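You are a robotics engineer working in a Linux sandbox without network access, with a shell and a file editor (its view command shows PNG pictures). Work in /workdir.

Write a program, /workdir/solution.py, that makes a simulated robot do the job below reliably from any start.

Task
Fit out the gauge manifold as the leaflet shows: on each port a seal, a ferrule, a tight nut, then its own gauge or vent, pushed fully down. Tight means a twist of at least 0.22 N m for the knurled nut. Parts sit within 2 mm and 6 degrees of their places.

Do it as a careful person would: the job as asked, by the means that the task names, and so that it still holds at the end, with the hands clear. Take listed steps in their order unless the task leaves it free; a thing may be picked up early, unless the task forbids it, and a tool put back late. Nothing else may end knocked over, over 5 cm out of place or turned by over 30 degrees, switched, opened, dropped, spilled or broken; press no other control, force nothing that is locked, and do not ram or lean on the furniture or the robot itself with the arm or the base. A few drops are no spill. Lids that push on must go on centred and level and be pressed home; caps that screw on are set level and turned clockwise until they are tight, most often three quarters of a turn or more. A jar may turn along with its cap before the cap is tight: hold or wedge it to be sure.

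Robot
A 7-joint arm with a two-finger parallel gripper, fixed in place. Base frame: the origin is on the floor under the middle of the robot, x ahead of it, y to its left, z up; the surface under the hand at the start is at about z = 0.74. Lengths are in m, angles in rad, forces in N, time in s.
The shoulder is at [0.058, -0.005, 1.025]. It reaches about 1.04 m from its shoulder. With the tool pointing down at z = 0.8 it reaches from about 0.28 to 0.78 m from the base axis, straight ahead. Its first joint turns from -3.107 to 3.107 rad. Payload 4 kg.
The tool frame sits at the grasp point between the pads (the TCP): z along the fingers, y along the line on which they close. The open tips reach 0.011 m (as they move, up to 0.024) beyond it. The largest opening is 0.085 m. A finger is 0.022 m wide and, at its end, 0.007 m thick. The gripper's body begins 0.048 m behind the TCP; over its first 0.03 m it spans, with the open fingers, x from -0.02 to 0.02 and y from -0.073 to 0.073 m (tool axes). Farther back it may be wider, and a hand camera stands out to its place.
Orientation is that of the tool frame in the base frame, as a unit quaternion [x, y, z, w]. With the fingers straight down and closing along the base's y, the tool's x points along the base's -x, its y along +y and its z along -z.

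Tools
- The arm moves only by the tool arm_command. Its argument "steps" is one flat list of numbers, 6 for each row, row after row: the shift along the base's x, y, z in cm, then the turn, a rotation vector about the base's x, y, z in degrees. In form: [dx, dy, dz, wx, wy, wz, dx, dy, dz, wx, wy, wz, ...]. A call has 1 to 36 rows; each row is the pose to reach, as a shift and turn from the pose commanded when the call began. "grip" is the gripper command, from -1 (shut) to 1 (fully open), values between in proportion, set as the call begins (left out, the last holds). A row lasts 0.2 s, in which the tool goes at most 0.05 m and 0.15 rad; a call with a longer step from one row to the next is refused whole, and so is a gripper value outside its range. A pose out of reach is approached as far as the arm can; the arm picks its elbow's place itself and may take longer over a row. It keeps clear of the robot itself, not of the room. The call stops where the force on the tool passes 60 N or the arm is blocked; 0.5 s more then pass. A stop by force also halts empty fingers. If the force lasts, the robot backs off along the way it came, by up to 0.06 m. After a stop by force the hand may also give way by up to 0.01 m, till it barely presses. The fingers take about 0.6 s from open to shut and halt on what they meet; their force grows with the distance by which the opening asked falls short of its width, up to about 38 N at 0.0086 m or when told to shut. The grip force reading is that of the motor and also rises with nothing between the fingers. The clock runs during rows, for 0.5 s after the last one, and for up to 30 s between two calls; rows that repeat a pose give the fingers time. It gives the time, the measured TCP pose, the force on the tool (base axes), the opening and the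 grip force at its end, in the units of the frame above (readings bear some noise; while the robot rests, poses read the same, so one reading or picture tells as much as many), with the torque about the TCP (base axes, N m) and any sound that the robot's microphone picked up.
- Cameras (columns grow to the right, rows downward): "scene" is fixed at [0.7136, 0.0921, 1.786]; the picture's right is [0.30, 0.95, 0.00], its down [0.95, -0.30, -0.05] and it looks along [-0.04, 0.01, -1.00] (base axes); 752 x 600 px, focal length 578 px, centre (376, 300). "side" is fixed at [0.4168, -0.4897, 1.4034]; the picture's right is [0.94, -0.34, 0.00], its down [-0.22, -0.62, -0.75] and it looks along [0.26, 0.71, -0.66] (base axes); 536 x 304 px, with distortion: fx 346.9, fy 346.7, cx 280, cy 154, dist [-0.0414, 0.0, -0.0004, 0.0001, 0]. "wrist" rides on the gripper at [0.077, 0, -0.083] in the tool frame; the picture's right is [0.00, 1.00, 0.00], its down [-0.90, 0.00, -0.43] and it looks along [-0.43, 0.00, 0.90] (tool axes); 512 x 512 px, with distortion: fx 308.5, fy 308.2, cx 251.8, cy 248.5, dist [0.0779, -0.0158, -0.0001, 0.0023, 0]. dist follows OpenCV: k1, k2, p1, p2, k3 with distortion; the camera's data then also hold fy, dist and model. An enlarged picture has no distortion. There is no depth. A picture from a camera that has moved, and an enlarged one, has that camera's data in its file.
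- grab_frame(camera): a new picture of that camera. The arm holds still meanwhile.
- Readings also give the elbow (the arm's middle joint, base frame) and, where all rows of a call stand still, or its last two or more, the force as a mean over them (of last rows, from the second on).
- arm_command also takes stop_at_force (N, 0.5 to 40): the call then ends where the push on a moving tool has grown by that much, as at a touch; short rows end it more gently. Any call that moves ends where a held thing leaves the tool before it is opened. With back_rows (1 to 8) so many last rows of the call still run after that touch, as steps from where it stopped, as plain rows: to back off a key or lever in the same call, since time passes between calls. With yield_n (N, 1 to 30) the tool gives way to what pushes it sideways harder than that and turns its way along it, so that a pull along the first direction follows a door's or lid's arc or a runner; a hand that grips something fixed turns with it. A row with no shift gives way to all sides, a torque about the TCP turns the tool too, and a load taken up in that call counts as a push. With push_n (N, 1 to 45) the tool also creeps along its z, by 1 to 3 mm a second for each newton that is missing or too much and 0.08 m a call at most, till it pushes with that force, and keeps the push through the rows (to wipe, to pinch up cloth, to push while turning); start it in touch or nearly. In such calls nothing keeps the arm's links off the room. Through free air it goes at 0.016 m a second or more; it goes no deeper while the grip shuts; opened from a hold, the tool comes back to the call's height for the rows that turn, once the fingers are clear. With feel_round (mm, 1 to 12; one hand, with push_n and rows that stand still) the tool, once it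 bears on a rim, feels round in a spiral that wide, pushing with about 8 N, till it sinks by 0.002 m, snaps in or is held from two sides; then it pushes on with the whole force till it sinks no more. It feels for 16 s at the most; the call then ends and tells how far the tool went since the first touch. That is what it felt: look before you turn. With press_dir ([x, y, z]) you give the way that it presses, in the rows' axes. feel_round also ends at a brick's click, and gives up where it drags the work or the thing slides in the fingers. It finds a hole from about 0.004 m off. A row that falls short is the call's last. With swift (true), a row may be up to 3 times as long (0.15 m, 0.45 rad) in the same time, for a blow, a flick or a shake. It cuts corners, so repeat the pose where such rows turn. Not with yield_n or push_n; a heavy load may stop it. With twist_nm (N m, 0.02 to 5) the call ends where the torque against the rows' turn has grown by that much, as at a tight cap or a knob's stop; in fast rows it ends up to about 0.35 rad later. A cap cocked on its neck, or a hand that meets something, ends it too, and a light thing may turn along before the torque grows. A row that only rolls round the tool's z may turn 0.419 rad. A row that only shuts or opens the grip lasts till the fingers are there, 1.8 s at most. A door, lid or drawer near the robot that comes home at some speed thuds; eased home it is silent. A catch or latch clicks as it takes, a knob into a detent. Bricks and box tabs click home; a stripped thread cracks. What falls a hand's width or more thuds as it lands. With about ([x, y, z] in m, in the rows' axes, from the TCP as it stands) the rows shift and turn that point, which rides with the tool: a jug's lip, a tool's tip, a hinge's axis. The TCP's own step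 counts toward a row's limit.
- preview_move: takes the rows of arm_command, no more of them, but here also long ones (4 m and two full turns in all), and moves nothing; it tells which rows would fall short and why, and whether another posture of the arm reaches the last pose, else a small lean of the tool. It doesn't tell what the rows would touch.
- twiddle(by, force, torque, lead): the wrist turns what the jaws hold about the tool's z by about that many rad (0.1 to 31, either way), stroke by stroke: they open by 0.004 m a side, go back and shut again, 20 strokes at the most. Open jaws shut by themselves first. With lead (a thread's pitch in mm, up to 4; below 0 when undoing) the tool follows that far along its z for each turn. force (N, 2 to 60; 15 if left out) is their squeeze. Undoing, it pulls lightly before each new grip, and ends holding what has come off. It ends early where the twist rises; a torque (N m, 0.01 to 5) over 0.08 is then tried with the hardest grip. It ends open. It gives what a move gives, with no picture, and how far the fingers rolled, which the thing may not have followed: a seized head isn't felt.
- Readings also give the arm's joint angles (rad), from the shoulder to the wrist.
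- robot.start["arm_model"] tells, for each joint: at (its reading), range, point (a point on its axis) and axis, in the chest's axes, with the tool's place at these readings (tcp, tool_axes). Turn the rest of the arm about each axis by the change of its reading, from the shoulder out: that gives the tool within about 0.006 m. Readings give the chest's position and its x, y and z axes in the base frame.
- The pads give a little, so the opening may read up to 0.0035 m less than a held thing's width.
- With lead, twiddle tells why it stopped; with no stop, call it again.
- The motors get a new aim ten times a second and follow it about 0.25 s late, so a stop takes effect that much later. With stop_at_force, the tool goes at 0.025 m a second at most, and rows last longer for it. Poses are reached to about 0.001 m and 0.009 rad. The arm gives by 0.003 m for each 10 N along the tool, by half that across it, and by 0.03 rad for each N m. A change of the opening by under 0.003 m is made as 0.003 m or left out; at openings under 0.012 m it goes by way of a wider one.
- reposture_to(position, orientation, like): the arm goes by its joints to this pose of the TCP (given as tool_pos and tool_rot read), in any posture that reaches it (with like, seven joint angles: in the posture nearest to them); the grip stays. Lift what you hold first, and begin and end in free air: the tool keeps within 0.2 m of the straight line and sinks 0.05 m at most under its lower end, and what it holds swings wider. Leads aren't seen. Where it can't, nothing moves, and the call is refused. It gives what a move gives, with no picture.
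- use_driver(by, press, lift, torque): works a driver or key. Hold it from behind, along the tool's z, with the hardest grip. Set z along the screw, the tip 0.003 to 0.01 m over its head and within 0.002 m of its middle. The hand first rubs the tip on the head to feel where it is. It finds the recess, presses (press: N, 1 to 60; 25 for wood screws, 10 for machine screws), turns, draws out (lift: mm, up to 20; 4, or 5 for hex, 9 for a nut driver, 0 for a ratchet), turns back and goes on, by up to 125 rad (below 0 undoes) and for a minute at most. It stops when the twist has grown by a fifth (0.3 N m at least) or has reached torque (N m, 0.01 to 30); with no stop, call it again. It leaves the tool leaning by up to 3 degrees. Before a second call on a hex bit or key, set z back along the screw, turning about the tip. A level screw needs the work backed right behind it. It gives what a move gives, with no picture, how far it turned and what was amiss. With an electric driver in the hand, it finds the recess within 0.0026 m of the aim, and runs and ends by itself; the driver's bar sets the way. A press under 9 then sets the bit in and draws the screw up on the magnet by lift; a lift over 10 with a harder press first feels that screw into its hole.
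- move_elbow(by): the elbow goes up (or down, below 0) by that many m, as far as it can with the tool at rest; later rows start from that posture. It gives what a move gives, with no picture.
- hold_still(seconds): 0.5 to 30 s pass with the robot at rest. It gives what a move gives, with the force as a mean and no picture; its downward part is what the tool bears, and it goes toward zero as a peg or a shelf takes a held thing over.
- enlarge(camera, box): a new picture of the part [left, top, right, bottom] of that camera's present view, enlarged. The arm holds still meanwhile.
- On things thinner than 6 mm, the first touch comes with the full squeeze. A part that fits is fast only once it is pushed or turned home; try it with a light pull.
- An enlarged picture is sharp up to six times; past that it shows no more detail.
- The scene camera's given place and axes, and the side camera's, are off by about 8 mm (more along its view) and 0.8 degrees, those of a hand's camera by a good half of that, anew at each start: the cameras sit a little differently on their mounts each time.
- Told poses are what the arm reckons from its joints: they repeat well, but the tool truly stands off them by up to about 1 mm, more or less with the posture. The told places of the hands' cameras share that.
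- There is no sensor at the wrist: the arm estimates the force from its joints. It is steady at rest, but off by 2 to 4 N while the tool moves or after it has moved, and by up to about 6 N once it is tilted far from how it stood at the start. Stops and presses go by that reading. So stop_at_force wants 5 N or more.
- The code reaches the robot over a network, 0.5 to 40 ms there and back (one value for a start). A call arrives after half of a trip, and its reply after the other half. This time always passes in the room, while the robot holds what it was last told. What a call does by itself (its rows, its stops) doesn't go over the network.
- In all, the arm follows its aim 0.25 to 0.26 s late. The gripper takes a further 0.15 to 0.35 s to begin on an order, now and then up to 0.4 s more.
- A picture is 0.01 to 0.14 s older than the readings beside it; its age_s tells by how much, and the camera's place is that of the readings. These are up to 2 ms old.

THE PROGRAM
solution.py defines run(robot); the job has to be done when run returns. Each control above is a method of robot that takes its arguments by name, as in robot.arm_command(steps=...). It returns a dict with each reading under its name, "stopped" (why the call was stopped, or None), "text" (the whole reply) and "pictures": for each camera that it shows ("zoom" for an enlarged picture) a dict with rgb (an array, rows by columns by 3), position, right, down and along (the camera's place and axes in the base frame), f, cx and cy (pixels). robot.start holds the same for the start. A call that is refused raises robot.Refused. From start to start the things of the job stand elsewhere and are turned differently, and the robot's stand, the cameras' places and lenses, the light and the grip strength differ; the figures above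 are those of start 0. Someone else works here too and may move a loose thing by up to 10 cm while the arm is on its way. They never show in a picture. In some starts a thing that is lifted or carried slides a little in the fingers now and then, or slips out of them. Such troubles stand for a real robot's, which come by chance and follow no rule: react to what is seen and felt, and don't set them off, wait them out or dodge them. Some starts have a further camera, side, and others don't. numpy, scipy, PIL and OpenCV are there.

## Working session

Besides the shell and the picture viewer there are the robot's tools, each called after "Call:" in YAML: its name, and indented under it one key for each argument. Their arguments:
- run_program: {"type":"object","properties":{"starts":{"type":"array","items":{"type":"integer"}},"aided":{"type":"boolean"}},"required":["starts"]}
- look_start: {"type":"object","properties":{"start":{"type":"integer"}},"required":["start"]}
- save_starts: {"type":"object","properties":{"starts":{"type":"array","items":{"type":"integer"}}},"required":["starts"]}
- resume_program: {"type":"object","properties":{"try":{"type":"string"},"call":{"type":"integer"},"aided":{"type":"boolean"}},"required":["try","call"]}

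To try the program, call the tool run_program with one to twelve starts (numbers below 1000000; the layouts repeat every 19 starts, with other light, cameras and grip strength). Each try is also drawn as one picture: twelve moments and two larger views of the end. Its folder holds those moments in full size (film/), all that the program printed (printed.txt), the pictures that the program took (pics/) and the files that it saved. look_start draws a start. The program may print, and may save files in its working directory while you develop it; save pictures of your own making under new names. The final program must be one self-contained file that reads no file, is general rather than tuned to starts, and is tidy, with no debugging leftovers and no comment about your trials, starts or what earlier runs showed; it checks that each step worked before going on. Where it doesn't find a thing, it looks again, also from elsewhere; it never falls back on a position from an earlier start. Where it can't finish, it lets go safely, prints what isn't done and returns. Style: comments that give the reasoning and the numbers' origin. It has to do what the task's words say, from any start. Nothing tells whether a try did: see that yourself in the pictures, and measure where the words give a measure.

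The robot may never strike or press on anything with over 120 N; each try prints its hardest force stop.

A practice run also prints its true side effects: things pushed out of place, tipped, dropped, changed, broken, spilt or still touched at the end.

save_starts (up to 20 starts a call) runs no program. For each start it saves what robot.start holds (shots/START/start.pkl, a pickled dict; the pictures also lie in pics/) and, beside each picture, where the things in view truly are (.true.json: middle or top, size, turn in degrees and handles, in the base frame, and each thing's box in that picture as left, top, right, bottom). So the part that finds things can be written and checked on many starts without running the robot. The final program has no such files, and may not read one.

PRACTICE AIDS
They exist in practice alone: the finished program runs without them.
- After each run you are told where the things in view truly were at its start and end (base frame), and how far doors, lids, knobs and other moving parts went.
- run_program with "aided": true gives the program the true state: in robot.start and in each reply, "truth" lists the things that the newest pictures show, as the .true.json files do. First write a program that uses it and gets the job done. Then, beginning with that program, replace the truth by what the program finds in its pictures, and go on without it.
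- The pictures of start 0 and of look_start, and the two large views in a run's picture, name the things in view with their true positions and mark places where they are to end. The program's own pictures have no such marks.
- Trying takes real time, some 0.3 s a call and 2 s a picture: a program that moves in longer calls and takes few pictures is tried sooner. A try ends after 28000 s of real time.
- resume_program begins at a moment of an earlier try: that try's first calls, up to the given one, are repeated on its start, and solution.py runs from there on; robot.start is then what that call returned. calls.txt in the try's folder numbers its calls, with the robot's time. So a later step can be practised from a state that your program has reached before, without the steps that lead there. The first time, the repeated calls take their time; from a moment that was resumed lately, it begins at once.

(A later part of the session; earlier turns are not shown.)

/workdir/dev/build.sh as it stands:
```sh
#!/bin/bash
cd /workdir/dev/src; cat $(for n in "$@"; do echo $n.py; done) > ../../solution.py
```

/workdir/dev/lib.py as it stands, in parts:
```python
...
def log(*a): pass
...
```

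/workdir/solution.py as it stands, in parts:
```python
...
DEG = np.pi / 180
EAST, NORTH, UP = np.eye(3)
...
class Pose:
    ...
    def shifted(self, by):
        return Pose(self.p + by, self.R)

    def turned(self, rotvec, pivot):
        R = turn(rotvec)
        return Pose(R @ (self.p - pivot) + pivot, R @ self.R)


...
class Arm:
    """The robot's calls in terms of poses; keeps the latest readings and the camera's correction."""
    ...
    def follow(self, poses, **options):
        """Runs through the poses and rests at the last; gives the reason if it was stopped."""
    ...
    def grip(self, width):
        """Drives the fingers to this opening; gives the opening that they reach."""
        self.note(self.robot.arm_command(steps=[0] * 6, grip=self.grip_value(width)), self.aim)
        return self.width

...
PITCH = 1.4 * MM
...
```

View /workdir/v/a.png

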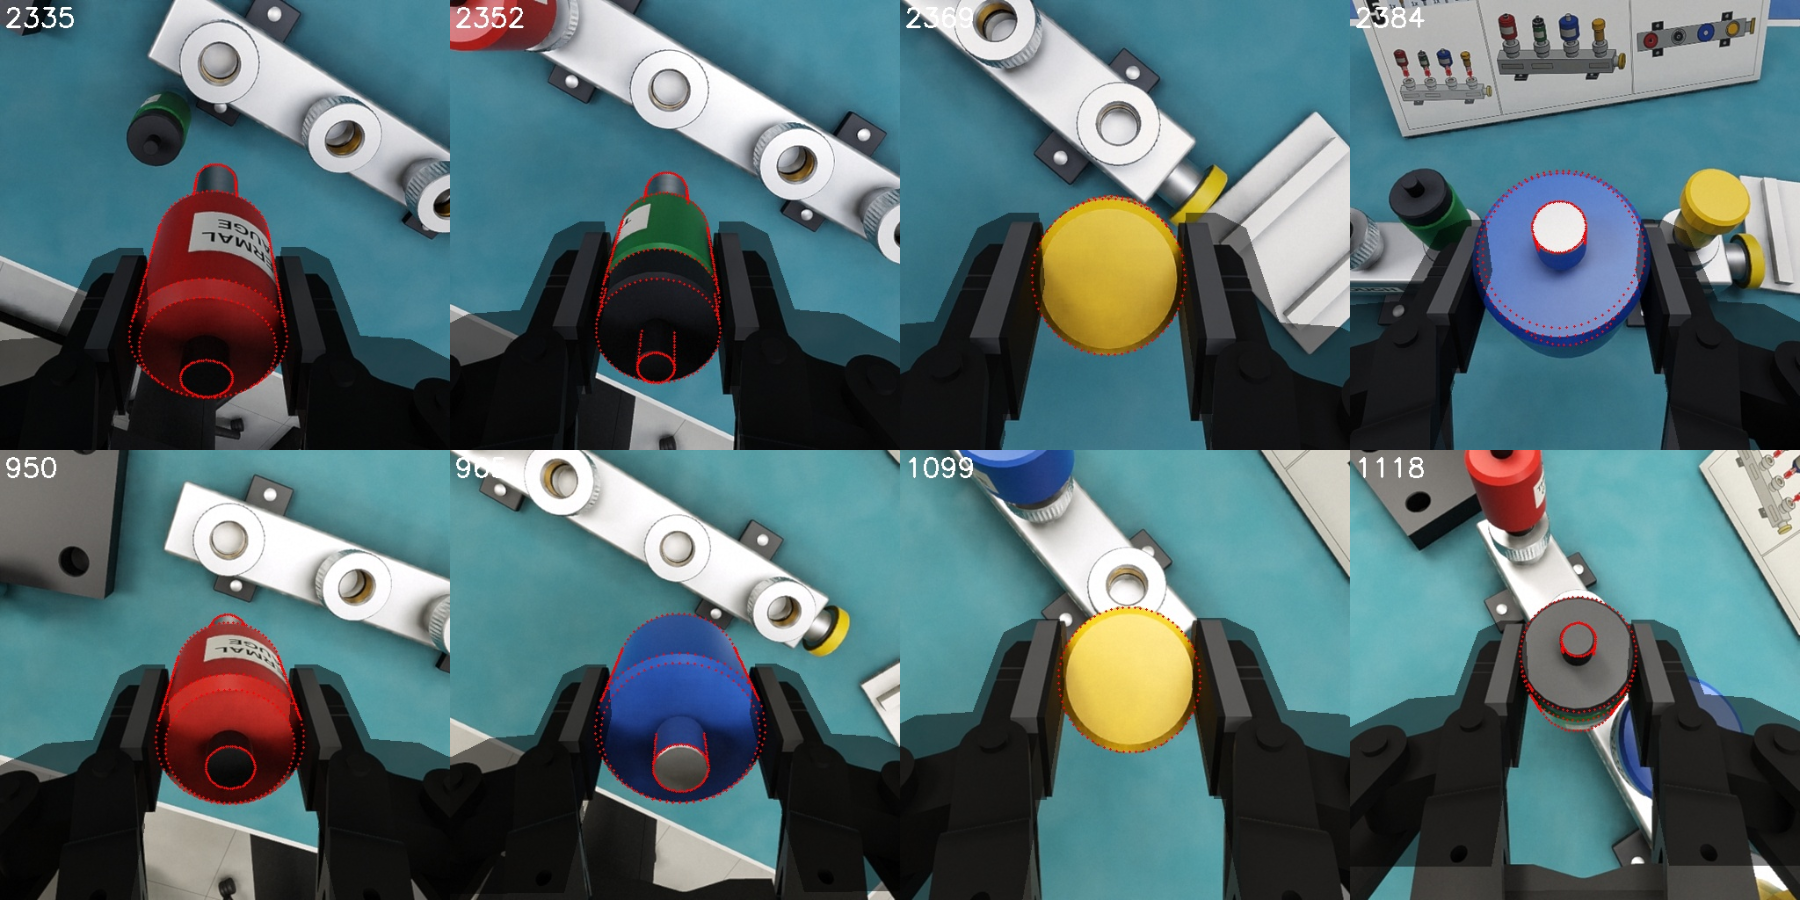

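```bash
cd /workdir; cat dev/src/a_head.py
```

```text
"""Fits out the gauge manifold: a seal, a ferrule, a tight nut and a gauge on each of four ports.

The steps follow the leaflet: all seals, all ferrules, all nuts, then the gauges. The hand camera
is first calibrated on the ports, which are bolted down. From then on each wide picture updates a
list of the loose things, and each grasp is chosen against that list for reach and clearance. A
part is measured on the table, again in the fingers, and last in its place.

Lengths are in m and angles in rad; the tables of shapes are in mm.
"""
import itertools
from contextlib import suppress
from dataclasses import dataclass
from functools import cached_property

import cv2
import numpy as np
from scipy.optimize import least_squares
from scipy.spatial.transform import Rotation

MM = 0.001
DEG = np.pi / 180
EAST, NORTH, UP = np.eye(3)


class Trouble(Exception):
    """A step did not work; the caller looks again and tries anew."""


class NoRoom(Trouble):
    """No grasp fits; something has to be set aside first."""


# ---------------------------------------------------------------------------------- geometry

def unit(v):
    return v / np.linalg.norm(v, axis=-1, keepdims=True)


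def wrap(angle):
    return (angle + np.pi) % (2 * np.pi) - np.pi


def heading(v):
    return np.arctan2(v[..., 1], v[..., 0])


def gap(a, b):
    """Distance as seen from above."""
    return np.linalg.norm((a - b)[..., :2], axis=-1)


def turn(rotvec):
    return Rotation.from_rotvec(rotvec).as_matrix()


def lattice(*axes):
    """All combinations of the given values, one to a row."""
    return np.stack(np.meshgrid(*axes, indexing="ij"), -1).reshape(-1, len(axes)).astype(float)


def circle(radius, z=0.0, n=48):
    a = np.arange(n) * 2 * np.pi / n
    return np.stack([radius * np.cos(a), radius * np.sin(a), np.full(n, z)], 1)


@dataclass(eq=False)
class Pose:
    """A frame: its origin, and its axes as the columns of R."""
    p: np.ndarray
    R: np.ndarray

    @staticmethod
    def level(p, yaw=0.0):
        return Pose(np.array(p, float), turn(UP * yaw))

    @property
    def axis(self):
        return self.R[:, 2]

    @property
    def yaw(self):
        return heading(self.R[:, 0])

    def __call__(self, local):
        return np.asarray(local) @ self.R.T + self.p

    def __mul__(self, inner):
        return Pose(self(inner.p), self.R @ inner.R)

    def local(self, points):
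        return (np.asarray(points) - self.p) @ self.R

    def inverse(self):
        return Pose(self.local(np.zeros(3)), self.R.T)

    def shifted(self, by):
        return Pose(self.p + by, self.R)

    def turned(self, rotvec, pivot):
        R = turn(rotvec)
        return Pose(R @ (self.p - pivot) + pivot, R @ self.R)


# ------------------------------------------------------------------------------------ shapes
# All sizes were measured in enlarged pictures of the calibrated hand camera.

MAT, WHITE, DARK, YELLOW, RED, BLUE, GREEN, OTHER, STEEL, BRASS = range(10)
SHINE = {STEEL: WHITE, BRASS: YELLOW}   # bare metal has a colour only where it mirrors the ceiling


class Shape:
    """A turned part. Its outline runs up the outside and, for a ring, down the inside, as
    (radius, height over the foot) and, for a gauge, the finish of the stretch that follows."""

    def __init__(self, name, outline, creases, grip_at=0.0):
        self.name = name
        self.outline = np.array([row[:2] for row in outline]) * MM
        self.finishes = [row[-1] for row in outline]
        self.creases = np.array(creases) * MM   # the circles that show as edges
        self.radius, self.height = self.outline.max(0)
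        self.grip_at = grip_at * MM             # the height at which the pads bear
        # The section on a 0.25 mm raster, shrunk so that no surface hides itself.
        section = np.zeros((480, 128), np.uint8)
        cv2.fillPoly(section, [np.round(self.outline / (0.25 * MM) + [0, 8]).astype(np.int32)], 1)
        self.section = cv2.erode(section, np.ones((3, 3), np.uint8))

    def hides(self, points, eye):
        """Which points, given in the part's frame, it hides from an eye in that frame."""
        walk = points[:, None] + unit(eye - points)[:, None] * np.geomspace(MM, 0.11, 40)[:, None]
        r = np.clip(np.hypot(walk[..., 0], walk[..., 1]) / (0.25 * MM) + 0.5, 0, 127).astype(int)
        z = np.clip(walk[..., 2] / (0.25 * MM) + 8.5, 0, 479).astype(int)
        return self.section[z, r].any(1)

    def stretches(self):
        return zip(self.outline, self.outline[1:], self.finishes)

    def edges(self, eye):
        """Points on the visible creases and long flanks, and the way the edge runs at each."""
        points = [circle(r, z, 72) for r, z in self.creases]
        ways = [np.cross(UP, ring) for ring in points]
        for (r0, z0), (r1, z1), _ in self.stretches():
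            if r0 == r1 and z1 - z0 > 10 * MM and np.hypot(*eye[:2]) > 1.3 * r0:
                spread = np.arccos(r0 / np.hypot(*eye[:2]))
                for a in heading(eye) + np.array([-spread, spread]):
                    points.append(lattice([r0 * np.cos(a)], [r0 * np.sin(a)], np.arange(z0, z1, MM)))
                    ways.append(np.tile(UP, (len(points[-1]), 1)))
        points, ways = np.vstack(points), unit(np.vstack(ways))
        seen = ~self.hides(points, eye)
        return points[seen], ways[seen]


class Torus(Shape):
    """A ring of round cord: its edges are its outline, which depends on the eye."""

    def edges(self, eye):
        cord = self.height / 2
        core = circle(self.radius - cord, cord, 72)
        ways = unit(np.cross(UP, core))
        out = cord * unit(np.cross(ways, eye - core))
        return np.vstack([core + out, core - out]), np.vstack([ways, ways])


SEAL = Torus("seal", [(10, 2), (10.6, 0), (13.4, 0), (14, 2), (13.4, 4), (10.6, 4)], creases=[], grip_at=2)
FERRULE = Shape("ferrule", [(14, 0), (14, 9), (13, 10), (10.7, 10), (9.8, 9), (9.8, 0)],
                creases=[(14, 9), (13, 10), (10.7, 10), (9.8, 9)], grip_at=7)
NUT = Shape("nut", [(20.5, 0), (20.5, 17), (19.7, 18), (11.3, 18), (10, 17), (10, 14), (17, 14), (17, 0)],
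            creases=[(20.5, 17), (19.7, 18), (11.3, 18), (10, 17)], grip_at=9)
PORT = Shape("port", [(15, 0), (15, 9), (16.8, 11), (16.8, 19.3), (16.2, 20), (15, 20), (14.2, 19.3),
                      (14.2, 12.8), (10.6, 12.8), (9.9, 12), (9.9, 0)],
             creases=[(16.8, 19.3), (16.2, 20), (15, 20), (14.2, 19.3), (10.6, 12.8)])

STEM = [(0, 0, OTHER), (9.5, 0, STEEL), (9.5, 42, OTHER)]
VENT = Shape("vent fitting",
             STEM + [(13, 42, BRASS), (13, 70, BRASS), (4.5, 70, OTHER), (4.5, 76, YELLOW),
                     (17.3, 76, YELLOW), (17.3, 92, YELLOW), (0, 92, YELLOW)],
             creases=[(9.5, 0), (13, 42), (13, 70), (17.3, 76), (17.3, 92)], grip_at=84)
COLD_CATHODE = Shape("cold cathode gauge",
                     STEM + [(17, 42, STEEL), (17, 50, BLUE), (25, 50, BLUE), (25, 94, BLUE),
                             (23, 96, BLUE), (7, 96, STEEL), (7, 110, STEEL), (0, 110, STEEL)],
                     creases=[(9.5, 0), (25, 50), (25, 94), (23, 96), (7, 110)], grip_at=78)
THERMOCOUPLE = Shape("thermocouple gauge",
                     STEM + [(16, 42, GREEN), (16, 82, GREEN), (15, 82, DARK), (15, 94, DARK),
                             (4, 94, DARK), (4, 105, DARK), (0, 105, DARK)],
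                     creases=[(9.5, 0), (16, 42), (16, 82), (15, 94), (4, 105)], grip_at=70)
THERMAL = Shape("thermal gauge",
                STEM + [(13, 42, STEEL), (13, 50, RED), (20, 50, RED), (20, 97, RED), (17, 100, RED),
                        (6, 100, DARK), (6, 108, DARK), (0, 108, DARK)],
                creases=[(9.5, 0), (20, 50), (20, 97), (17, 100), (6, 108)], grip_at=80)

RINGS = (SEAL, FERRULE, NUT)
# In the leaflet's order from the yellow end cap: VENT, HIGH VAC, FORELINE, ROUGH.
GAUGES = (VENT, COLD_CATHODE, THERMOCOUPLE, THERMAL)
PAINT = {VENT: YELLOW, COLD_CATHODE: BLUE, THERMOCOUPLE: GREEN, THERMAL: RED}

# The manifold's frame lies on the table under the middle of its bar, x away from the end cap.
PORT_FEET = np.array([[x, 0, 56] for x in (-120, -40, 40, 120)]) * MM
END_CAP = np.array([-176, 0, 50]) * MM
RIDGE_TOP = 15 * MM            # the seals lie on two ridges that run along their board's x
LEAFLET_SLOPE = np.array([0, np.sin(30 * DEG), np.cos(30 * DEG)])   # from its lower edge, x, up


@dataclass(eq=False)
class Thing:
    """A loose part; the origin of its pose is the middle of its foot."""
    shape: Shape
    pose: Pose
    score: float = 0.0   # how well it matched when it was last seen

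    @property
    def middle(self):
        return self.pose(UP * self.shape.height / 2)

    @property
    def upright(self):
        return self.pose.axis[2] > 0.7
```

```bash
cd /workdir; cat dev/src/b_vision.py
```

```text
# ------------------------------------------------------------------------------------ vision

MAT_RGB = np.array([68, 130, 142])   # the teal mat in plain light; it serves as the grey card


class View:
    """A picture and its camera. `mount` corrects the camera's told place: a shift and a turn in
    its own axes. `gain` carries a colour balance over to a picture that shows little mat."""

    def __init__(self, picture, mount=np.zeros(6), gain=None):
        self.f = picture["f"]
        self.centre = np.array([picture["cx"], picture["cy"]]) - 0.5
        self.rgb = np.ascontiguousarray(picture["rgb"])
        u, _, vt = np.linalg.svd(np.array([picture["right"], picture["down"], picture["along"]]).T)
        self.told = Pose(np.array(picture["position"]), u @ vt)
        self.camera = self.told * Pose(mount[:3], turn(mount[3:]))
        self.unseen = np.zeros(self.rgb.shape[:2], np.uint8)
        self.gain = self.balance() if gain is None else gain
        self.shares = {}

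    def pixels(self, points):
        q = self.camera.local(points)
        return self.centre + self.f * q[..., :2] / np.maximum(q[..., 2:], MM)

    def on_plane(self, pixel, z):
        ray = self.camera.R @ np.append((np.asarray(pixel) - self.centre) / self.f, 1)
        return self.camera.p + ray * (z - self.camera.p[2]) / min(ray[2], -1e-6)

    def sample(self, image, points, beyond=0):
        at = self.pixels(points).astype(np.float32)
        rows = at.reshape(-1, at.shape[-2], 2)
        values = cv2.remap(image, rows, None, cv2.INTER_LINEAR, borderValue=beyond)
        return values.reshape(at.shape[:-1] + image.shape[2:])

    def cover(self, corners):
        """Marks what lies behind the convex body with these corners as unseen."""
        at = np.clip(self.pixels(corners), -2e4, 2e4).astype(np.int32)
        cv2.fillConvexPoly(self.unseen, cv2.convexHull(at), 1)
        self.shares.clear()

    def sees(self, points):
        return self.sample(self.unseen, np.atleast_2d(points), beyond=1) == 0

    def balance(self):
        h, s, v = cv2.split(cv2.cvtColor(self.rgb.astype(np.float32), cv2.COLOR_RGB2HSV))
        mat = (h > 165) & (h < 205) & (s > 0.3) & (v > 60)
        return MAT_RGB / np.median(self.rgb[mat], 0) if mat.mean() > 0.02 else np.ones(3)

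    @cached_property
    def even(self):
        return cv2.GaussianBlur((self.rgb * self.gain).astype(np.float32), (0, 0), 0.6)

    @cached_property
    def colours(self):
        """The colour class of each pixel, by hue (degrees), saturation and brightness."""
        h, s, v = cv2.split(cv2.cvtColor(self.even, cv2.COLOR_RGB2HSV))
        tinted = (s > 0.3) & (s * v > 20)
        return np.select([tinted & ((h < 14) | (h > 340)), tinted & (h > 22) & (h < 68),
                          tinted & (h > 95) & (h < 168), tinted & (h >= 168) & (h < 207),
                          tinted & (h >= 207) & (h < 245), tinted, v > 118],
                         [RED, YELLOW, GREEN, MAT, BLUE, OTHER, WHITE], DARK).astype(np.uint8)

    def share(self, colour, points):
        """How far the picture has this colour at each point, from 0 to 1."""
        if colour not in self.shares:
            mask = (self.colours == colour) & (self.unseen == 0)
            self.shares[colour] = cv2.GaussianBlur(mask.astype(np.float32), (0, 0), 1.0)
        return self.sample(self.shares[colour], points)

    def blobs(self, colour, z, least):
        """Middles, on the plane at z, of patches of this colour of at least that area (m^2)."""
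        mask = ((self.colours == colour) & (self.unseen == 0)).astype(np.uint8)
        _, _, stats, middles = cv2.connectedComponentsWithStats(mask)
        found = []
        for area, middle in zip(stats[1:, cv2.CC_STAT_AREA], middles[1:]):
            at = self.on_plane(middle, z)
            if area > 8 and least < area * (self.camera.local(at)[2] / self.f) ** 2 < 0.005:
                found.append(at)
        return found

    @cached_property
    def slopes(self):
        """Squared slopes (xx, xy, yy) summed over the colours, so that any contrast is an edge."""
        smooth = cv2.GaussianBlur(self.rgb.astype(np.float32), (0, 0), 1.2)
        gy, gx = np.gradient(smooth, axis=(0, 1))
        return np.stack([(gx * gx).sum(2), (gx * gy).sum(2), (gy * gy).sum(2)], 2)


def best_fit(score, points, pose, pivot, ways, finest=1 / 8):
    """Moves `points` of a body at `pose` to where `score` is highest; gives that pose and score.

    `ways` lists (shift, turn about pivot, count): a step and how many of them are tried either
    way. The best of that grid is then polished with ever smaller steps."""
    steps = np.array([np.append(shift, rotvec) for shift, rotvec, _ in ways])
    arms = (pose(points) - pivot).astype(np.float32)

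    def best_of(trials):
        scores = []
        for chunk in np.array_split(trials @ steps, 1 + len(trials) * len(points) // 300000):
            turned = arms @ turn(chunk[:, 3:]).transpose(0, 2, 1)
            scores.append(score(turned + pivot + chunk[:, None, :3]))
        scores = np.concatenate(scores)
        return trials[scores.argmax()], scores.max()

    x, value = best_of(lattice(*[range(-count, count + 1) for _, _, count in ways]))
    around, size = lattice(*[(0, -1, 1)] * len(ways)), 0.5
    for _ in range(40):
        better, value = best_of(x + size * around)
        size /= 2 if np.array_equal(better, x) else 1
        x = better
        if size < finest:
            break
    return pose.turned((x @ steps)[3:], pivot).shifted((x @ steps)[:3]), value


def slide(direction, step, count):
    return direction * step, np.zeros(3), count


def swing(axis, step, count):
    return np.zeros(3), axis * step, count


def fit_colours(views, pattern, pose, pivot, ways):
    """Fits a pattern, a list of (points, colour, weight); the score is a mean over the views."""
    ends = np.cumsum([len(points) for points, _, _ in pattern])

    def score(trials):
        groups = np.split(trials, ends[:-1], axis=1)
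        return sum(weight * view.share(colour, group).mean(1) for view in views
                   for group, (_, colour, weight) in zip(groups, pattern)) / len(views)

    return best_fit(score, np.vstack([points for points, _, _ in pattern]), pose, pivot, ways)


def fit_edges(view, edges, pose, pivot, ways):
    """Fits edges, given as points and directions. An edge scores by the root of the slope across
    it less that along it: strong contrasts don't dominate, and texture counts for nothing."""
    points, directions = edges
    seen = view.sees(pose(points))
    if seen.sum() < 30:
        return pose, 0.0
    points, directions = points[seen], directions[seen]
    tx, ty = unit(view.pixels(pose(points + directions * MM)) - view.pixels(pose(points))).T
    across = np.stack([ty * ty, -2 * tx * ty, tx * tx], 1).astype(np.float32)
    along = np.stack([tx * tx, 2 * tx * ty, ty * ty], 1).astype(np.float32)

    def score(trials):
        slopes = view.sample(view.slopes, trials)
        root = [np.sqrt(np.sqrt(np.abs(np.einsum("knc,nc->kn", slopes, w)))) for w in (across, along)]
        return (root[0] - root[1]).mean(1)

    return best_fit(score, points, pose, pivot, ways, finest=1 / 32)


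def fit_shape(view, shape, pose, ways, stretch=1.0):
    """Fits a part's edges; which of them show is settled anew once it is nearly found."""
    for these in (ways, [(shift, rotvec, 1) for shift, rotvec, _ in ways]):
        points, directions = shape.edges(pose.local(view.camera.p) / stretch)
        pose, score = fit_edges(view, (points * stretch, directions * stretch), pose, pose(points.mean(0)), these)
    return pose, score


def sight_lines(view, point):
    """Two directions across the line of sight to a point, and the one along it."""
    ray = unit(point - view.camera.p)
    up = unit(np.cross(view.camera.R[:, 0], ray))
    return np.cross(ray, up), up, ray


def sideways(step, count):
    return [slide(EAST, step, count), slide(NORTH, step, count)]


def frame_points(half_x, half_y, z, step=8):
    """Points round a rectangle; the arguments are in mm."""
    xs, ys = (np.linspace(-h, h, 2 + int(2 * h / step)) for h in (half_x, half_y))
    return np.vstack([lattice(xs, [-half_y, half_y], [z]), lattice([-half_x, half_x], ys, [z])]) * MM


def on_leaflet(points):
    return points[:, :1] * EAST + points[:, 1:2] * LEAFLET_SLOPE + 0.15 * LEAFLET_SLOPE


# Each pattern has its colour just inside the body's rim, and lacks it just outside.
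MANIFOLD_LOOK = [(frame_points(151, 19, 56), WHITE, 1), (frame_points(159, 27, 56), WHITE, -1),
                 (lattice([-179, -173], [-10, 0, 10], [52]) * MM, YELLOW, 0.3),
                 (lattice([-110, -88, 88, 110], [-58, -45, 45, 58], [6]) * MM, DARK, 0.3)]
RACK_LOOK = [(frame_points(61, 61, 30, 12), DARK, 0.5), (frame_points(25, 25, 30, 12), DARK, 0.5),
             (frame_points(69, 69, 30, 12), DARK, -0.6), (frame_points(85, 85, 0, 16), MAT, 0.3)]
BOARD_LOOK = [(frame_points(51, 51, 3, 12), WHITE, 0.6), (frame_points(10, 10, 3), WHITE, 0.4),
              (frame_points(59, 59, 3, 12), WHITE, -0.6), (frame_points(66, 66, 0, 16), MAT, 0.3)]
LEAFLET_LOOK = [(on_leaflet(frame_points(208, 146, 0, 16)), WHITE, 0.5),
                (on_leaflet(frame_points(218, 156, 0, 16)), WHITE, -0.3),
                (on_leaflet(lattice([-260, -240, -225, -216, 216, 225, 240, 260],
                                    [-140, -110, -80, -50], [0]) * MM), WHITE, -0.3),
                (on_leaflet(lattice(np.linspace(-200, 200, 21), [-144, -130], [0]) * MM), WHITE, 0.5),
                (lattice(np.linspace(-200, 200, 21), [-5, -15], [0]) * MM, MAT, 0.4)]


def on_table(step, count, turn_step, turn_count):
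    return sideways(step, count) + [swing(UP, turn_step, turn_count)]


def find_manifold(view, table):
    """Tries the bar at every heading from each yellow patch that could be its end cap."""
    fits = [fit_colours([view], MANIFOLD_LOOK, Pose.level(cap - END_CAP), cap,
                        on_table(5 * MM, 1, 3 * DEG, 60))
            for cap in view.blobs(YELLOW, table + END_CAP[2], 100e-6) if 0.25 < gap(cap, 0) < 1.1]
    pose, score = max(fits, key=lambda fit: fit[1], default=(None, 0))
    return pose if score > 0.85 else None


def find_square(views, look, near):
    """The rack or the seals' board, within 0.2 m of `near`."""
    pose, score = fit_colours(views, look, near, near.p, on_table(12 * MM, 17, 15 * DEG, 3))
    return fit_colours(views, look, pose, pose.p, on_table(3 * MM, 2, 3 * DEG, 3))


def fit_ridges(view, board):
    """The board is square; only the edges of its ridges tell which way round it lies."""
    points = lattice(np.linspace(-44, 44, 45), [-35.5, -24.5, 24.5, 35.5], [RIDGE_TOP / MM]) * MM
    fits = [fit_edges(view, (points, np.tile(EAST, (len(points), 1))), board.turned(UP * quarter, board.p),
                      board.p, on_table(MM, 4, 1.5 * DEG, 3)) for quarter in (0, np.pi / 2)]
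    log('ridges', [(round(p.yaw / DEG), round(float(s), 2)) for p, s in fits]) #DEV
    return max(fits, key=lambda fit: fit[1])[0]


def follow_square(view, look, pose):
    """Where the rack or the board is now. It is sought anew only if its old place is in view and bare."""
    if view.share(MAT, pose(frame_points(45, 45, 0))).mean() < 0.1:
        nearby, score = fit_colours([view], look, pose, pose.p, on_table(3 * MM, 2, 3 * DEG, 1))
        return nearby if score > 1 and gap(nearby.p, pose.p) > 3 * MM else pose
    moved, score = find_square([view], look, pose)
    return moved if score > 0.8 else pose


def find_leaflet(views, near):
    return fit_colours(views, LEAFLET_LOOK, near, near.p, on_table(14 * MM, 12, 4 * DEG, 9))


def ring_contrast(view, shape):
    """An image in which this kind of ring is brighter than its hole and than its surroundings,
    and the difference that counts as full."""
    r, g, b = cv2.split(view.even)
    if shape is FERRULE:
        return (r + g) / 2 - b, 45
    if shape is NUT:
        return np.minimum(r, b), 45
    return -(g + b) / 2, 35


def find_rings(view, shape, foot_z, around, reach, least):
    """Level rings within `reach` of `around`, as (score, foot), the best first. The score is the
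    share of 16 spokes along which the ring stands out, so a partly hidden one still counts."""
    step = 1.25 * MM
    count = int(reach / step) + 24
    ticks = np.arange(-count, count + 1) * step
    plane = lattice(around[0] + ticks, around[1] + ticks, [foot_z + shape.height])
    plane = plane.reshape(len(ticks), len(ticks), 3)
    image, full = ring_contrast(view, shape)
    flat = view.sample(np.where(view.unseen > 0, np.float32("nan"), image), plane, beyond=np.nan)
    inner, outer = shape.outline[:, 0].min(), shape.radius

    def at(offset):
        i, j = 24 + np.round(offset[:2] / step).astype(int)
        return flat[i:i + len(ticks) - 48, j:j + len(ticks) - 48]

    score = 0
    for spoke in circle(1, n=16):
        beside = np.maximum(at(spoke * (inner - 3.5 * MM)), at(spoke * (outer + 3.5 * MM)))
        score = score + np.nan_to_num(np.clip((at(spoke * (inner + outer) / 2) - beside) / full, -0.5, 1.5))
    score = cv2.GaussianBlur(score / 16, (0, 0), 0.7)
    found = []
    while score.max() > least and len(found) < 8:
        i, j = np.unravel_index(score.argmax(), score.shape)
        found.append((score[i, j], plane[i + 24, j + 24] - UP * shape.height))
        cv2.circle(score, (int(j), int(i)), int(1.6 * outer / step), 0, -1)
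    return found


def gauge_look(shape, pose, camera):
    """The colour pattern of a gauge: its faces, and a rim round them that lacks its colours. Small
    faces weigh by the root of their size, as it is they that tell standing from lying."""
    eye, up = pose.local(camera), pose.R[2]
    faces, rim = {}, []
    for (r0, z0), (r1, z1), finish in shape.stretches():
        length = np.hypot(r1 - r0, z1 - z0)
        count = max(1, round(length / (4 * MM)))
        for share in (np.arange(count) + 0.5) / count if finish != OTHER else ():
            r = r0 + share * (r1 - r0)
            ring = circle(r, z0 + share * (z1 - z0), max(5, int(1.5 * r / MM)))
            normal = (unit(ring * [1, 1, 0]) * (z1 - z0) - UP * (r1 - r0)) / length
            sight = unit(eye - ring)
            facing = np.sum(normal * sight, 1)
            shows = (facing > 0.35) & ~shape.hides(ring, eye)
            if finish in SHINE:
                shows &= (2 * facing[:, None] * normal - sight) @ up > 0.4
            else:
                rim += [ring + 3.5 * MM * normal, ring + 7 * MM * normal]
            faces.setdefault(SHINE.get(finish, finish), []).extend(ring[shows])
    faces = {colour: np.array(points) for colour, points in faces.items() if len(points) > 2}
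    rim = np.vstack(rim)
    rim = rim[~shape.hides(rim, eye) & ~shape.hides(rim, 2 * rim - eye)]
    rim = rim[::1 + len(rim) // 120]
    total = sum(np.sqrt(len(points)) for points in faces.values())
    return ([(points[::1 + len(points) // 90], colour, np.sqrt(len(points)) / total) for colour, points in faces.items()]
            + [(rim, colour, -1.0) for colour in {PAINT[shape], max(faces, key=lambda c: len(faces[c]))}])


def resting(shape, middle, table, lying_towards=None):
    """The pose of a gauge whose head is over `middle`: on its stem, or with its head that way."""
    if lying_towards is None:
        return Pose.level([middle[0], middle[1], table])
    # The vent's knob is too short to lie on, so it rests on knob and stem, head 6 degrees up.
    pitch = 84 * DEG if shape is VENT else 90 * DEG
    R = turn(UP * lying_towards) @ turn(NORTH * pitch)
    return Pose(np.append(middle[:2], table + shape.radius) - R[:, 2] * shape.grip_at, R)


def fit_gauge(view, shape, pose, step, count):
    ways = sideways(step, count) if pose.axis[2] > 0.7 else on_table(step, count, 8 * DEG, 1)
    return fit_colours([view], gauge_look(shape, pose, view.camera.p), pose, pose(UP * shape.grip_at), ways)


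def find_gauge(view, shape, table, allowed):
    """Tries the gauge standing and lying at each patch of its colour; gives (pose, score)."""
    fits = []
    for colour in (PAINT[shape], DARK) if shape is THERMOCOUPLE else (PAINT[shape],):
        for head in view.blobs(colour, table + shape.grip_at, 150e-6):
            if allowed(head):
                fits.append(fit_gauge(view, shape, resting(shape, head, table), 4 * MM, 5))
    for head in view.blobs(PAINT[shape], table + shape.radius, 300e-6):
        if allowed(head):
            fits += [fit_gauge(view, shape, resting(shape, head, table, towards), 5 * MM, 3)
                     for towards in np.arange(12) * 30 * DEG]
    pose, score = max(fits, key=lambda fit: fit[1], default=(None, 0))
    # Of a gauge that is cut by the picture's edge, one can't tell whether it stands or lies.
    if score < 0.3 or view.sees(part_corners(shape, pose)).mean() < 0.85:
        return None, 0
    return fit_gauge(view, shape, pose, 2 * MM, 1)
```

```bash
cd /workdir; for r in 026_start0 026_start7; do ls -l --time-style=full-iso runs/$r/d0031.jpg runs/$r/printed.txt runs/$r/log.txt 2>/dev/null| awk '{print $7,$9}'; done; ls -l --time-style=full-iso solution.py | awk '{print $7}'; ls runs/026_start7 | grep state | tr '\n' ' '; ls runs/026_start0 | grep state | tr '\n' ' '; sed -n '30p;162p;170p' runs/026_start7/calls.txt; cat dev/b.sh dev/r.sh; cat dev/src/x5.py
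```

```text
21:34:20.722710706 runs/026_start0/d0031.jpg
23:43:18.863229391 runs/026_start0/log.txt
23:43:18.863229391 runs/026_start0/printed.txt
21:34:20.381932302 runs/026_start7/d0031.jpg
22:33:51.218709492 runs/026_start7/log.txt
22:33:51.218709492 runs/026_start7/printed.txt
21:33:07.635610870
state_0027.txt state_0043.txt state_0059.txt state_0075.txt state_0091.txt state_0114.txt state_0130.txt state_0146.txt state_0162.txt state_0608.txt state_0711.txt state_0770.txt state_0941.txt state_0956.txt state_1090.txt state_1109.txt state_0027.txt state_0043.txt state_0059.txt state_0075.txt state_0091.txt state_0107.txt state_0123.txt state_0139.txt state_0155.txt state_0591.txt state_1027.txt state_1134.txt state_2326.txt state_2343.txt state_2360.txt state_2375.txt 30 47.6 s arm_command
162 242.9 s enlarge
170 255.0 s arm_command
#!/bin/bash
/workdir/dev/build.sh a_head b_vision c_world d_arm e_plan f_job "$@" rec; python3 -m pyflakes /workdir/solution.py 2>/dev/null; python3 -c "exec(open('/workdir/solution.py').read())"
#!/bin/bash
# r.sh statefile [extra sources]
st=$1; shift; /workdir/dev/b.sh "$@"; echo "STATE = $(cat $st)" >> /workdir/solution.py
def flat_cycle(f, thing, mode, w, tilt, dz):
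    arm, bench = f.arm, f.bench
    def goal():
        R = attitude(0, tilt * DEG); t = max(np.tan(tilt * DEG), 0.01)
        behind = 11 * MM if tilt == 0 else (1 / t - t) * MM
        tip = tip_length(0.021 if mode == 'o' else 0.004)
        return Pose.level(thing.pose.p) * Pose(np.array([-behind, 0 if mode == 'o' else 0.012, dz * MM]) - R @ [-11 * MM, 0, tip], R)
    opening = 0.036 if mode == 'o' else 0.014
    arm.move(goal().shifted(UP * 0.04), grip=arm.grip_value(0.036))
    view = arm.look(thing.pose.p, 0.04); found = find_rings(view, SEAL, bench.table, thing.pose.p, 0.03, 0.5)
    if not found: print('lost'); return
    thing.pose = Pose.level(found[0][1]); f.measure(thing); g = goal()
    arm.move(g.shifted(UP * 0.02), grip=arm.grip_value(opening))
    f.descend(g, slow=3 * MM, force=12)
    err = arm.pose.p - g.p; F0 = arm.reply['ft_force'][2]
    arm.grip(w * MM); hold = thing.pose.inverse() * arm.pose; w1 = arm.width; F1 = arm.reply['ft_force'][2]; G1 = arm.reply['gripper_force']
    arm.move(g.shifted(UP * 0.03), 0.012)
    part = arm.pose * hold.inverse(); across = arm.pose.R[:, 1]; ahead = unit(np.cross(across, part.axis))
    part = Pose(part.p, np.array([ahead, np.cross(part.axis, ahead), part.axis]).T)
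    view = arm.look(part.p, 0.028); st = np.array([1, min(1, arm.width / 0.028) if mode == 'o' else 1, 1])
    p, s = fit_shape(view, SEAL, part, [slide(ahead, 0.7 * MM, 6), slide(across, 0.5 * MM, 3), swing(across, 4 * DEG, 6)], st)
    dbg(view, SEAL, p, st)
    print(mode, 'w', w, 'tilt', tilt, 'dz', dz, '| zerr %.1f Fz %.0f %.0f w %.1f %.1f F %.1f %.1f' % (err[2] * 1000, F0, F1, w1 * 1000, arm.width * 1000, G1, arm.reply['gripper_force']), (part.local(p(UP * .002)) * 1000).round(1)[:2], 'pitch %.0f score %.1f' % (np.degrees(np.arcsin(p.axis @ ahead)), s), REC.n)
    arm.move(g.shifted(UP * 1.5 * MM), 0.008); arm.grip(opening); arm.move(g.shifted(UP * 0.03), 0.015)
def run(robot):
    f = restore(Fitter(robot)); arm, bench = f.arm, f.bench
    S = [t for t in bench.loose(SEAL) if t.pose.p[2] < 0.745]
    for thing, combos in zip(S, COMBOS):
        f.travel((Pose.level(thing.pose.p) * hold_for(thing, 0)).shifted(UP * 0.06))
        for c in combos: flat_cycle(f, thing, *c)
COMBOS = [[('o', 21, 0, -1), ('o', 19, 0, -1), ('o', 22, 0, -1), ('o', 14, 0, -1)], [('w', 0, 45, 0.3), ('w', 0, 45, -0.5), ('w', 0, 30, 0), ('w', 0, 20, 0)], [('o', 21, 45, -1), ('o', 19, 20, -1), ('o', 0, 0, -1)]]
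```

```bash
cd /workdir; grep -n -m3 -e 'stroke' -B3 runs/026_start0/log.txt | head -5 | cut -c1-120; grep -n -m1 -e 'stroke' -B3 runs/026_start7/log.txt | cut -c1-120
cat > dev/src/x7.py <<'E'
def run(robot):
    arm = Arm(robot); p0 = arm.pose
    def truth():
        o = robot.enlarge(camera='wrist', box=[156, 256, 356, 456])
        t = [t for t in o.get('truth') or [] if 'nut' in t['name'] and np.hypot(t['centre'][0] - p0.p[0], t['centre'][1] - p0.p[1]) < 0.01]
        return t and (t[0]['yaw'], t[0]['centre'][2])
    print(truth())
    for T in [0.25,0.25,0.3,0.3,0.35,0.35,0.4,0.4,0.4,0.45,0.45,0.45,0.45,0.55,0.55,0.65,0.65,0.8,0.8,0.45,0.45,0.35,0.35]:
        arm.grip(0.03)
        forth = [p0.turned(-UP * 20 * DEG * i, p0.p).shifted(-UP * PITCH * i / 18) for i in range(13)]
        st = arm.follow(forth[1:], twist_nm=T); m = arm.reply['moment'][2]
        rolled = (p0.pose_yaw if 0 else (p0.yaw - arm.pose.yaw)) % (2 * np.pi) / DEG
        arm.grip(0.049)
        k = int(min(rolled, 240) / 20)
        arm.follow(forth[:k + 1][::-1])
        print(T, 'rolled %.0f' % rolled, 'M', m, truth(), (st or '')[:18])
E
dev/b.sh x7; echo "STATE = 0" >> solution.py
```

```text
148-[171] inspect nut [0.3625 0.525  0.    ] 3.316
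149-[172] travel 0.125 err [-0.1914  0.1039 -1.178 ] q [-0.26  1.04 -0.92  0.96  0.76  1.43  1.7 ] [ 0.06  0.88  0.    0
150-[174] descend [-0.2914 -0.1961 -0.3696] [ 0.1 -0.3  0.1] 
151:[176] stroke 0.6667 before 0.03 twist 0.01 w 0.0403 [ 1.6  1.5 -1.6] 33.2 
152-[177]    open -0.1
166-[188] inspect nut [ 0.    -0.125  0.   ] 3.361
167-[189] travel 0.125 err [ 0.3755  0.0443 -0.5349] q [-0.14  0.96 -0.91  1.13  0.72  1.35  1.66] [ 0.24  0.79  0.    1
168-[191] descend [-0.2245  0.0443 -0.6088] [-0.9  1.6  0.7] 
169:[193] stroke 0.6667 before 0.16 twist 0.25 w 0.0405 [-2.7 -3.5  0. ] 19.1 
```

Call:
resume_program:
  try: "026_start0"
  call: 174
  aided: true

```text
start 0: the program ran to its end; ended at 445 s after 117 calls; force stops 0; side effects: none; picture: runs/027_start0/film.png
truly, at the start (base frame, m): rubber seal middle [0.741, -0.128, 0.757], turned -98.0 degrees; brass ferrule middle [0.728, 0.135, 0.745], turned 113.0 degrees; thermal gauge middle [0.585, 0.206, 0.794], turned 79.0 degrees; rubber seal middle [0.749, -0.069, 0.757], turned -98.0 degrees; brass ferrule middle [0.511, 0.061, 0.745], turned -15.0 degrees; thermocouple gauge middle [0.634, 0.291, 0.793], turned 178.0 degrees; rubber seal middle [0.682, -0.12, 0.757], turned -98.0 degrees; brass ferrule middle [0.571, 0.437, 0.745], turned 134.0 degrees; cold cathode gauge middle [0.795, 0.562, 0.795], turned -150.0 degrees; rubber seal middle [0.69, -0.061, 0.757], turned -98.0 degrees; brass ferrule middle [0.554, 0.274, 0.745], turned 85.0 degrees; vent fitting middle [0.812, 0.394, 0.786], turned 4.0 degrees; knurled nut middle [0.581, 0.083, 0.749], turned 25.0 degrees; knurled nut middle [0.777, 0.028, 0.749], turned -146.0 degrees; knurled nut middle [0.786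, 0.149, 0.749], turned -101.0 degrees; knurled nut middle [0.575, -0.137, 0.749], turned -13.0 degrees
truly, at the end (base frame, m): rubber seal middle [0.685, 0.199, 0.811], turned -89.0 degrees; brass ferrule middle [0.685, 0.279, 0.818], turned 113.0 degrees; thermal gauge middle [0.585, 0.206, 0.794], turned 79.0 degrees; rubber seal middle [0.685, 0.04, 0.81], turned -99.0 degrees; brass ferrule middle [0.685, 0.12, 0.818], turned -15.0 degrees; thermocouple gauge middle [0.634, 0.291, 0.793], turned 178.0 degrees; rubber seal middle [0.685, 0.12, 0.811], turned -88.0 degrees; brass ferrule middle [0.685, 0.04, 0.817], turned 134.0 degrees; cold cathode gauge middle [0.795, 0.562, 0.795], turned -150.0 degrees; rubber seal middle [0.685, 0.28, 0.811], turned -21.0 degrees; brass ferrule middle [0.685, 0.2, 0.818], turned 115.0 degrees; vent fitting middle [0.812, 0.394, 0.786], turned 4.0 degrees; knurled nut middle [0.685, 0.04, 0.817], turned 44.0 degrees; knurled nut middle [0.777, 0.028, 0.749], turned -146.0 degrees; knurled nut middle [0.786, 0.149, 0.749], turned -101.0 degrees; knurled nut middle [0.575, -0.137, 0.749], turned -13.0 degrees
(24.0, 0.822)
0.25 rolled 240 M -0.12 (144.0, 0.821) 
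0.25 rolled 240 M -0.07 (-96.0, 0.82) 
0.3 rolled 240 M -0.06 (24.0, 0.819) 
0.3 rolled 240 M -0.1 (144.0, 0.818) 
0.35 rolled 240 M -0.04 (-96.0, 0.818) 
0.35 rolled 56 M -0.01 (-148.0, 0.817) stopped in row 4: 
0.4 rolled 101 M -0.19 (126.0, 0.817) stopped in row 6: 
0.4 rolled 61 M -0.06 (71.0, 0.817) stopped in row 4: 
0.4 rolled 53 M 0.02 (45.0, 0.817) stopped in row 4: 
0.45 rolled 5 M -0.03 (44.0, 0.817) stopped in row 2: 
0.45 rolled 4 M 0.23 (44.0, 0.817) stopped in row 2: 
0.45 rolled 5 M 0.11 (44.0, 0.817) stopped in row 2: 
0.45 rolled 4 M -0.12 (44.0, 0.817) stopped in row 2: 
0.55 rolled 5 M -0.14 (44.0, 0.817) stopped in row 2: 
0.55 rolled 6 M -0.19 (44.0, 0.817) stopped in row 2: 
0.65 rolled 240 M 0.08 (44.0, 0.817) 
0.65 rolled 240 M 0.32 (44.0, 0.817) 
0.8 rolled 240 M 0.1 (44.0, 0.817) 
0.8 rolled 240 M 0.13 (44.0, 0.817) 
0.45 rolled 5 M -0.09 (44.0, 0.817) stopped in row 2: 
0.45 rolled 3 M -0.03 (44.0, 0.817) stopped in row 2: 
0.35 rolled 1 M -0.07 (44.0, 0.817) stopped in row 2: 
0.35 rolled 3 M -0.13 (44.0, 0.817) stopped in row 2: 
calls 116 wall 348
```

Call:
resume_program:
  try: "026_start7"
  call: 191
  aided: true

```text
start 7: the program crashed; ended at 402 s after 56 calls; force stops 0; side effects: none; picture: runs/028_start7/film.png
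truly, at the start (base frame, m): rubber seal middle [0.65, -0.107, 0.757], turned -114.0 degrees; brass ferrule middle [0.715, 0.207, 0.745], turned 180.0 degrees; thermal gauge middle [0.686, 0.384, 0.794], turned 75.0 degrees; rubber seal middle [0.675, -0.052, 0.757], turned -114.0 degrees; brass ferrule middle [0.518, 0.18, 0.745], turned 27.0 degrees; thermocouple gauge middle [0.787, 0.623, 0.793], turned -18.0 degrees; rubber seal middle [0.595, -0.082, 0.757], turned -114.0 degrees; brass ferrule middle [0.512, 0.375, 0.745], turned 62.0 degrees; cold cathode gauge middle [0.533, 0.541, 0.795], turned -112.0 degrees; rubber seal middle [0.62, -0.028, 0.757], turned -114.0 degrees; brass ferrule middle [0.449, 0.408, 0.745], turned 38.0 degrees; vent fitting middle [0.603, 0.693, 0.786], turned -112.0 degrees; knurled nut middle [0.463, 0.29, 0.749], turned 151.0 degrees; knurled nut middle [0.506, -0.116, 0.749], turned 151.0 degrees; knurled nut middle [0.56, 0.24, 0.749], turned 19.0 degrees; knurled nut middle [0.474, 0.094, 0.749], turned -164.0 degrees
truly, at the end (base frame, m): brass ferrule middle [0.635, 0.3, 0.818], turned 180.0 degrees; thermal gauge middle [0.686, 0.384, 0.794], turned 75.0 degrees; rubber seal middle [0.635, 0.22, 0.811], turned -81.0 degrees; brass ferrule middle [0.635, 0.219, 0.818], turned 26.0 degrees; thermocouple gauge middle [0.787, 0.623, 0.793], turned -18.0 degrees; brass ferrule middle [0.635, 0.38, 0.818], turned 62.0 degrees; cold cathode gauge middle [0.533, 0.541, 0.795], turned -112.0 degrees; rubber seal middle [0.635, 0.14, 0.81], turned -91.0 degrees; brass ferrule middle [0.635, 0.14, 0.817], turned 30.0 degrees; vent fitting middle [0.603, 0.693, 0.786], turned -112.0 degrees; knurled nut middle [0.463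, 0.29, 0.749], turned 151.0 degrees; knurled nut middle [0.506, -0.116, 0.749], turned 151.0 degrees; knurled nut middle [0.635, 0.14, 0.817], turned 3.0 degrees; knurled nut middle [0.474, 0.094, 0.749], turned -164.0 degrees; seal board middle [0.635, -0.067, 0.747], turned -114.0 degrees; leaflet middle [0.887, 0.175, 0.873], turned -101.0 degrees
(14.0, 0.822)
0.25 rolled 240 M 0.11 (133.0, 0.821) 
0.25 rolled 240 M 0.2 (-107.0, 0.82) 
0.3 rolled 240 M 0.07 (14.0, 0.819) 
0.3 rolled 240 M 0.18 (132.0, 0.818) 
0.35 rolled 240 M 0.07 (-109.0, 0.818) 
0.35 rolled 169 M 0.29 (100.0, 0.817) stopped in row 10:
0.4 rolled 117 M 0.14 (11.0, 0.817) stopped in row 7: 
0.4 rolled 239 M 0.36 (3.0, 0.817) 
0.4 rolled 99 M 0.17 (8.0, 0.817) stopped in row 6: 
0.45 rolled 240 M 0.43 (3.0, 0.817) 
Traceback (most recent call last):
  File "solution.py", line 1564, in run
    _run(REC)
    ~~~~^^^^^
  File "solution.py", line 1529, in run
    arm.follow(forth[:k + 1][::-1])
    ~~~~~~~~~~^^^^^^^^^^^^^^^^^^^^^
  File "solution.py", line 869, in follow
    stopped = self.note(self.robot.arm_command(steps=self.steps(rows), **options), rows[-1])
                        ~~~~~~~~~~~~~~~~~~~~~~^^^^^^^^^^^^^^^^^^^^^^^^^^^^^^^^^^^
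  File "solution.py", line 1552, in call
    try: o = fn(**kw)
             ~~^^^^^^
Refused: row 1 steps farther than a row can; nothing moved
```

```bash
cd /workdir; python3 - <<'E'
import cv2,numpy as np,re,sys
sys.path.insert(0,'dev')
ims=[]
for r in ('026_start0','026_start7'):
    for m in re.finditer(r'\[(\d+)\] inspect (\S+)',open(f'runs/{r}/log.txt').read()):
        ims.append(cv2.resize(cv2.imread(f'runs/{r}/d%04d.jpg'%int(m[1])),(200,200),interpolation=cv2.INTER_AREA))
while len(ims)%8: ims.append(ims[0]*0)
cv2.imwrite('v/a.png',np.vstack([np.hstack(ims[i:i+8]) for i in range(0,len(ims),8)]))
E
cat dev/lib.py; for r in runs/02[0-6]*; do echo $r $(grep -h '\] grip' $r/log.txt 2>/dev/null | awk '{print $4}' | sort -n | tail -1); done
```

```text
import sys,json,time,pickle,glob,os
def log(*a): pass
def src(*names): return ''.join(open('/workdir/dev/src/%s.py'%n).read() for n in names)
import numpy as np, cv2
np.set_printoptions(precision=3,suppress=True,linewidth=200)
def recs(d):
    out=[]; f=open(f'/workdir/runs/{d}/rec.pkl','rb')
    while True:
        try: n,kw,o=pickle.load(f)
        except EOFError: break
        for p in (o.get('pictures') or {}).values(): p['rgb']=cv2.imdecode(p['rgb'],1)
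        out.append((n,kw,o))
    return out
def truth(i): return json.load(open(f'/workdir/shots/{i%19}/pics/000_scene.true.json'))['things']
def dots(im,v,P,col=(0,0,255),r=1):
    for u in v.pixels(P): cv2.circle(im,(int(round(u[0])),int(round(u[1]))),r,col,-1) if r else cv2.rectangle(im,(int(round(u[0])),int(round(u[1]))),(int(round(u[0])),int(round(u[1]))),col)
def bgr(v): return v.rgb[:,:,::-1].copy()
def sheet(ims,cols,size=None,out='/workdir/v/a.png'):
    if size: ims=[cv2.resize(i,(size,size),interpolation=cv2.INTER_AREA) for i in ims]
    ims=list(ims)
    while len(ims)%cols: ims.append(ims[0]*0)
    cv2.imwrite(out,np.vstack([np.hstack(ims[i:i+cols]) for i in range(0,len(ims),cols)]))
PAL=np.array([(142,130,68),(255,255,255),(0,0,0),(0,220,255),(0,0,255),(255,0,0),(0,200,0),(255,0,255),(90,90,90)],np.uint8)
runs/020_start0
runs/021_start0
runs/022_start0 30.7
runs/023_start0
runs/024_start0
runs/025_start0
runs/026_start0 36.9
runs/026_start7 20.1
```

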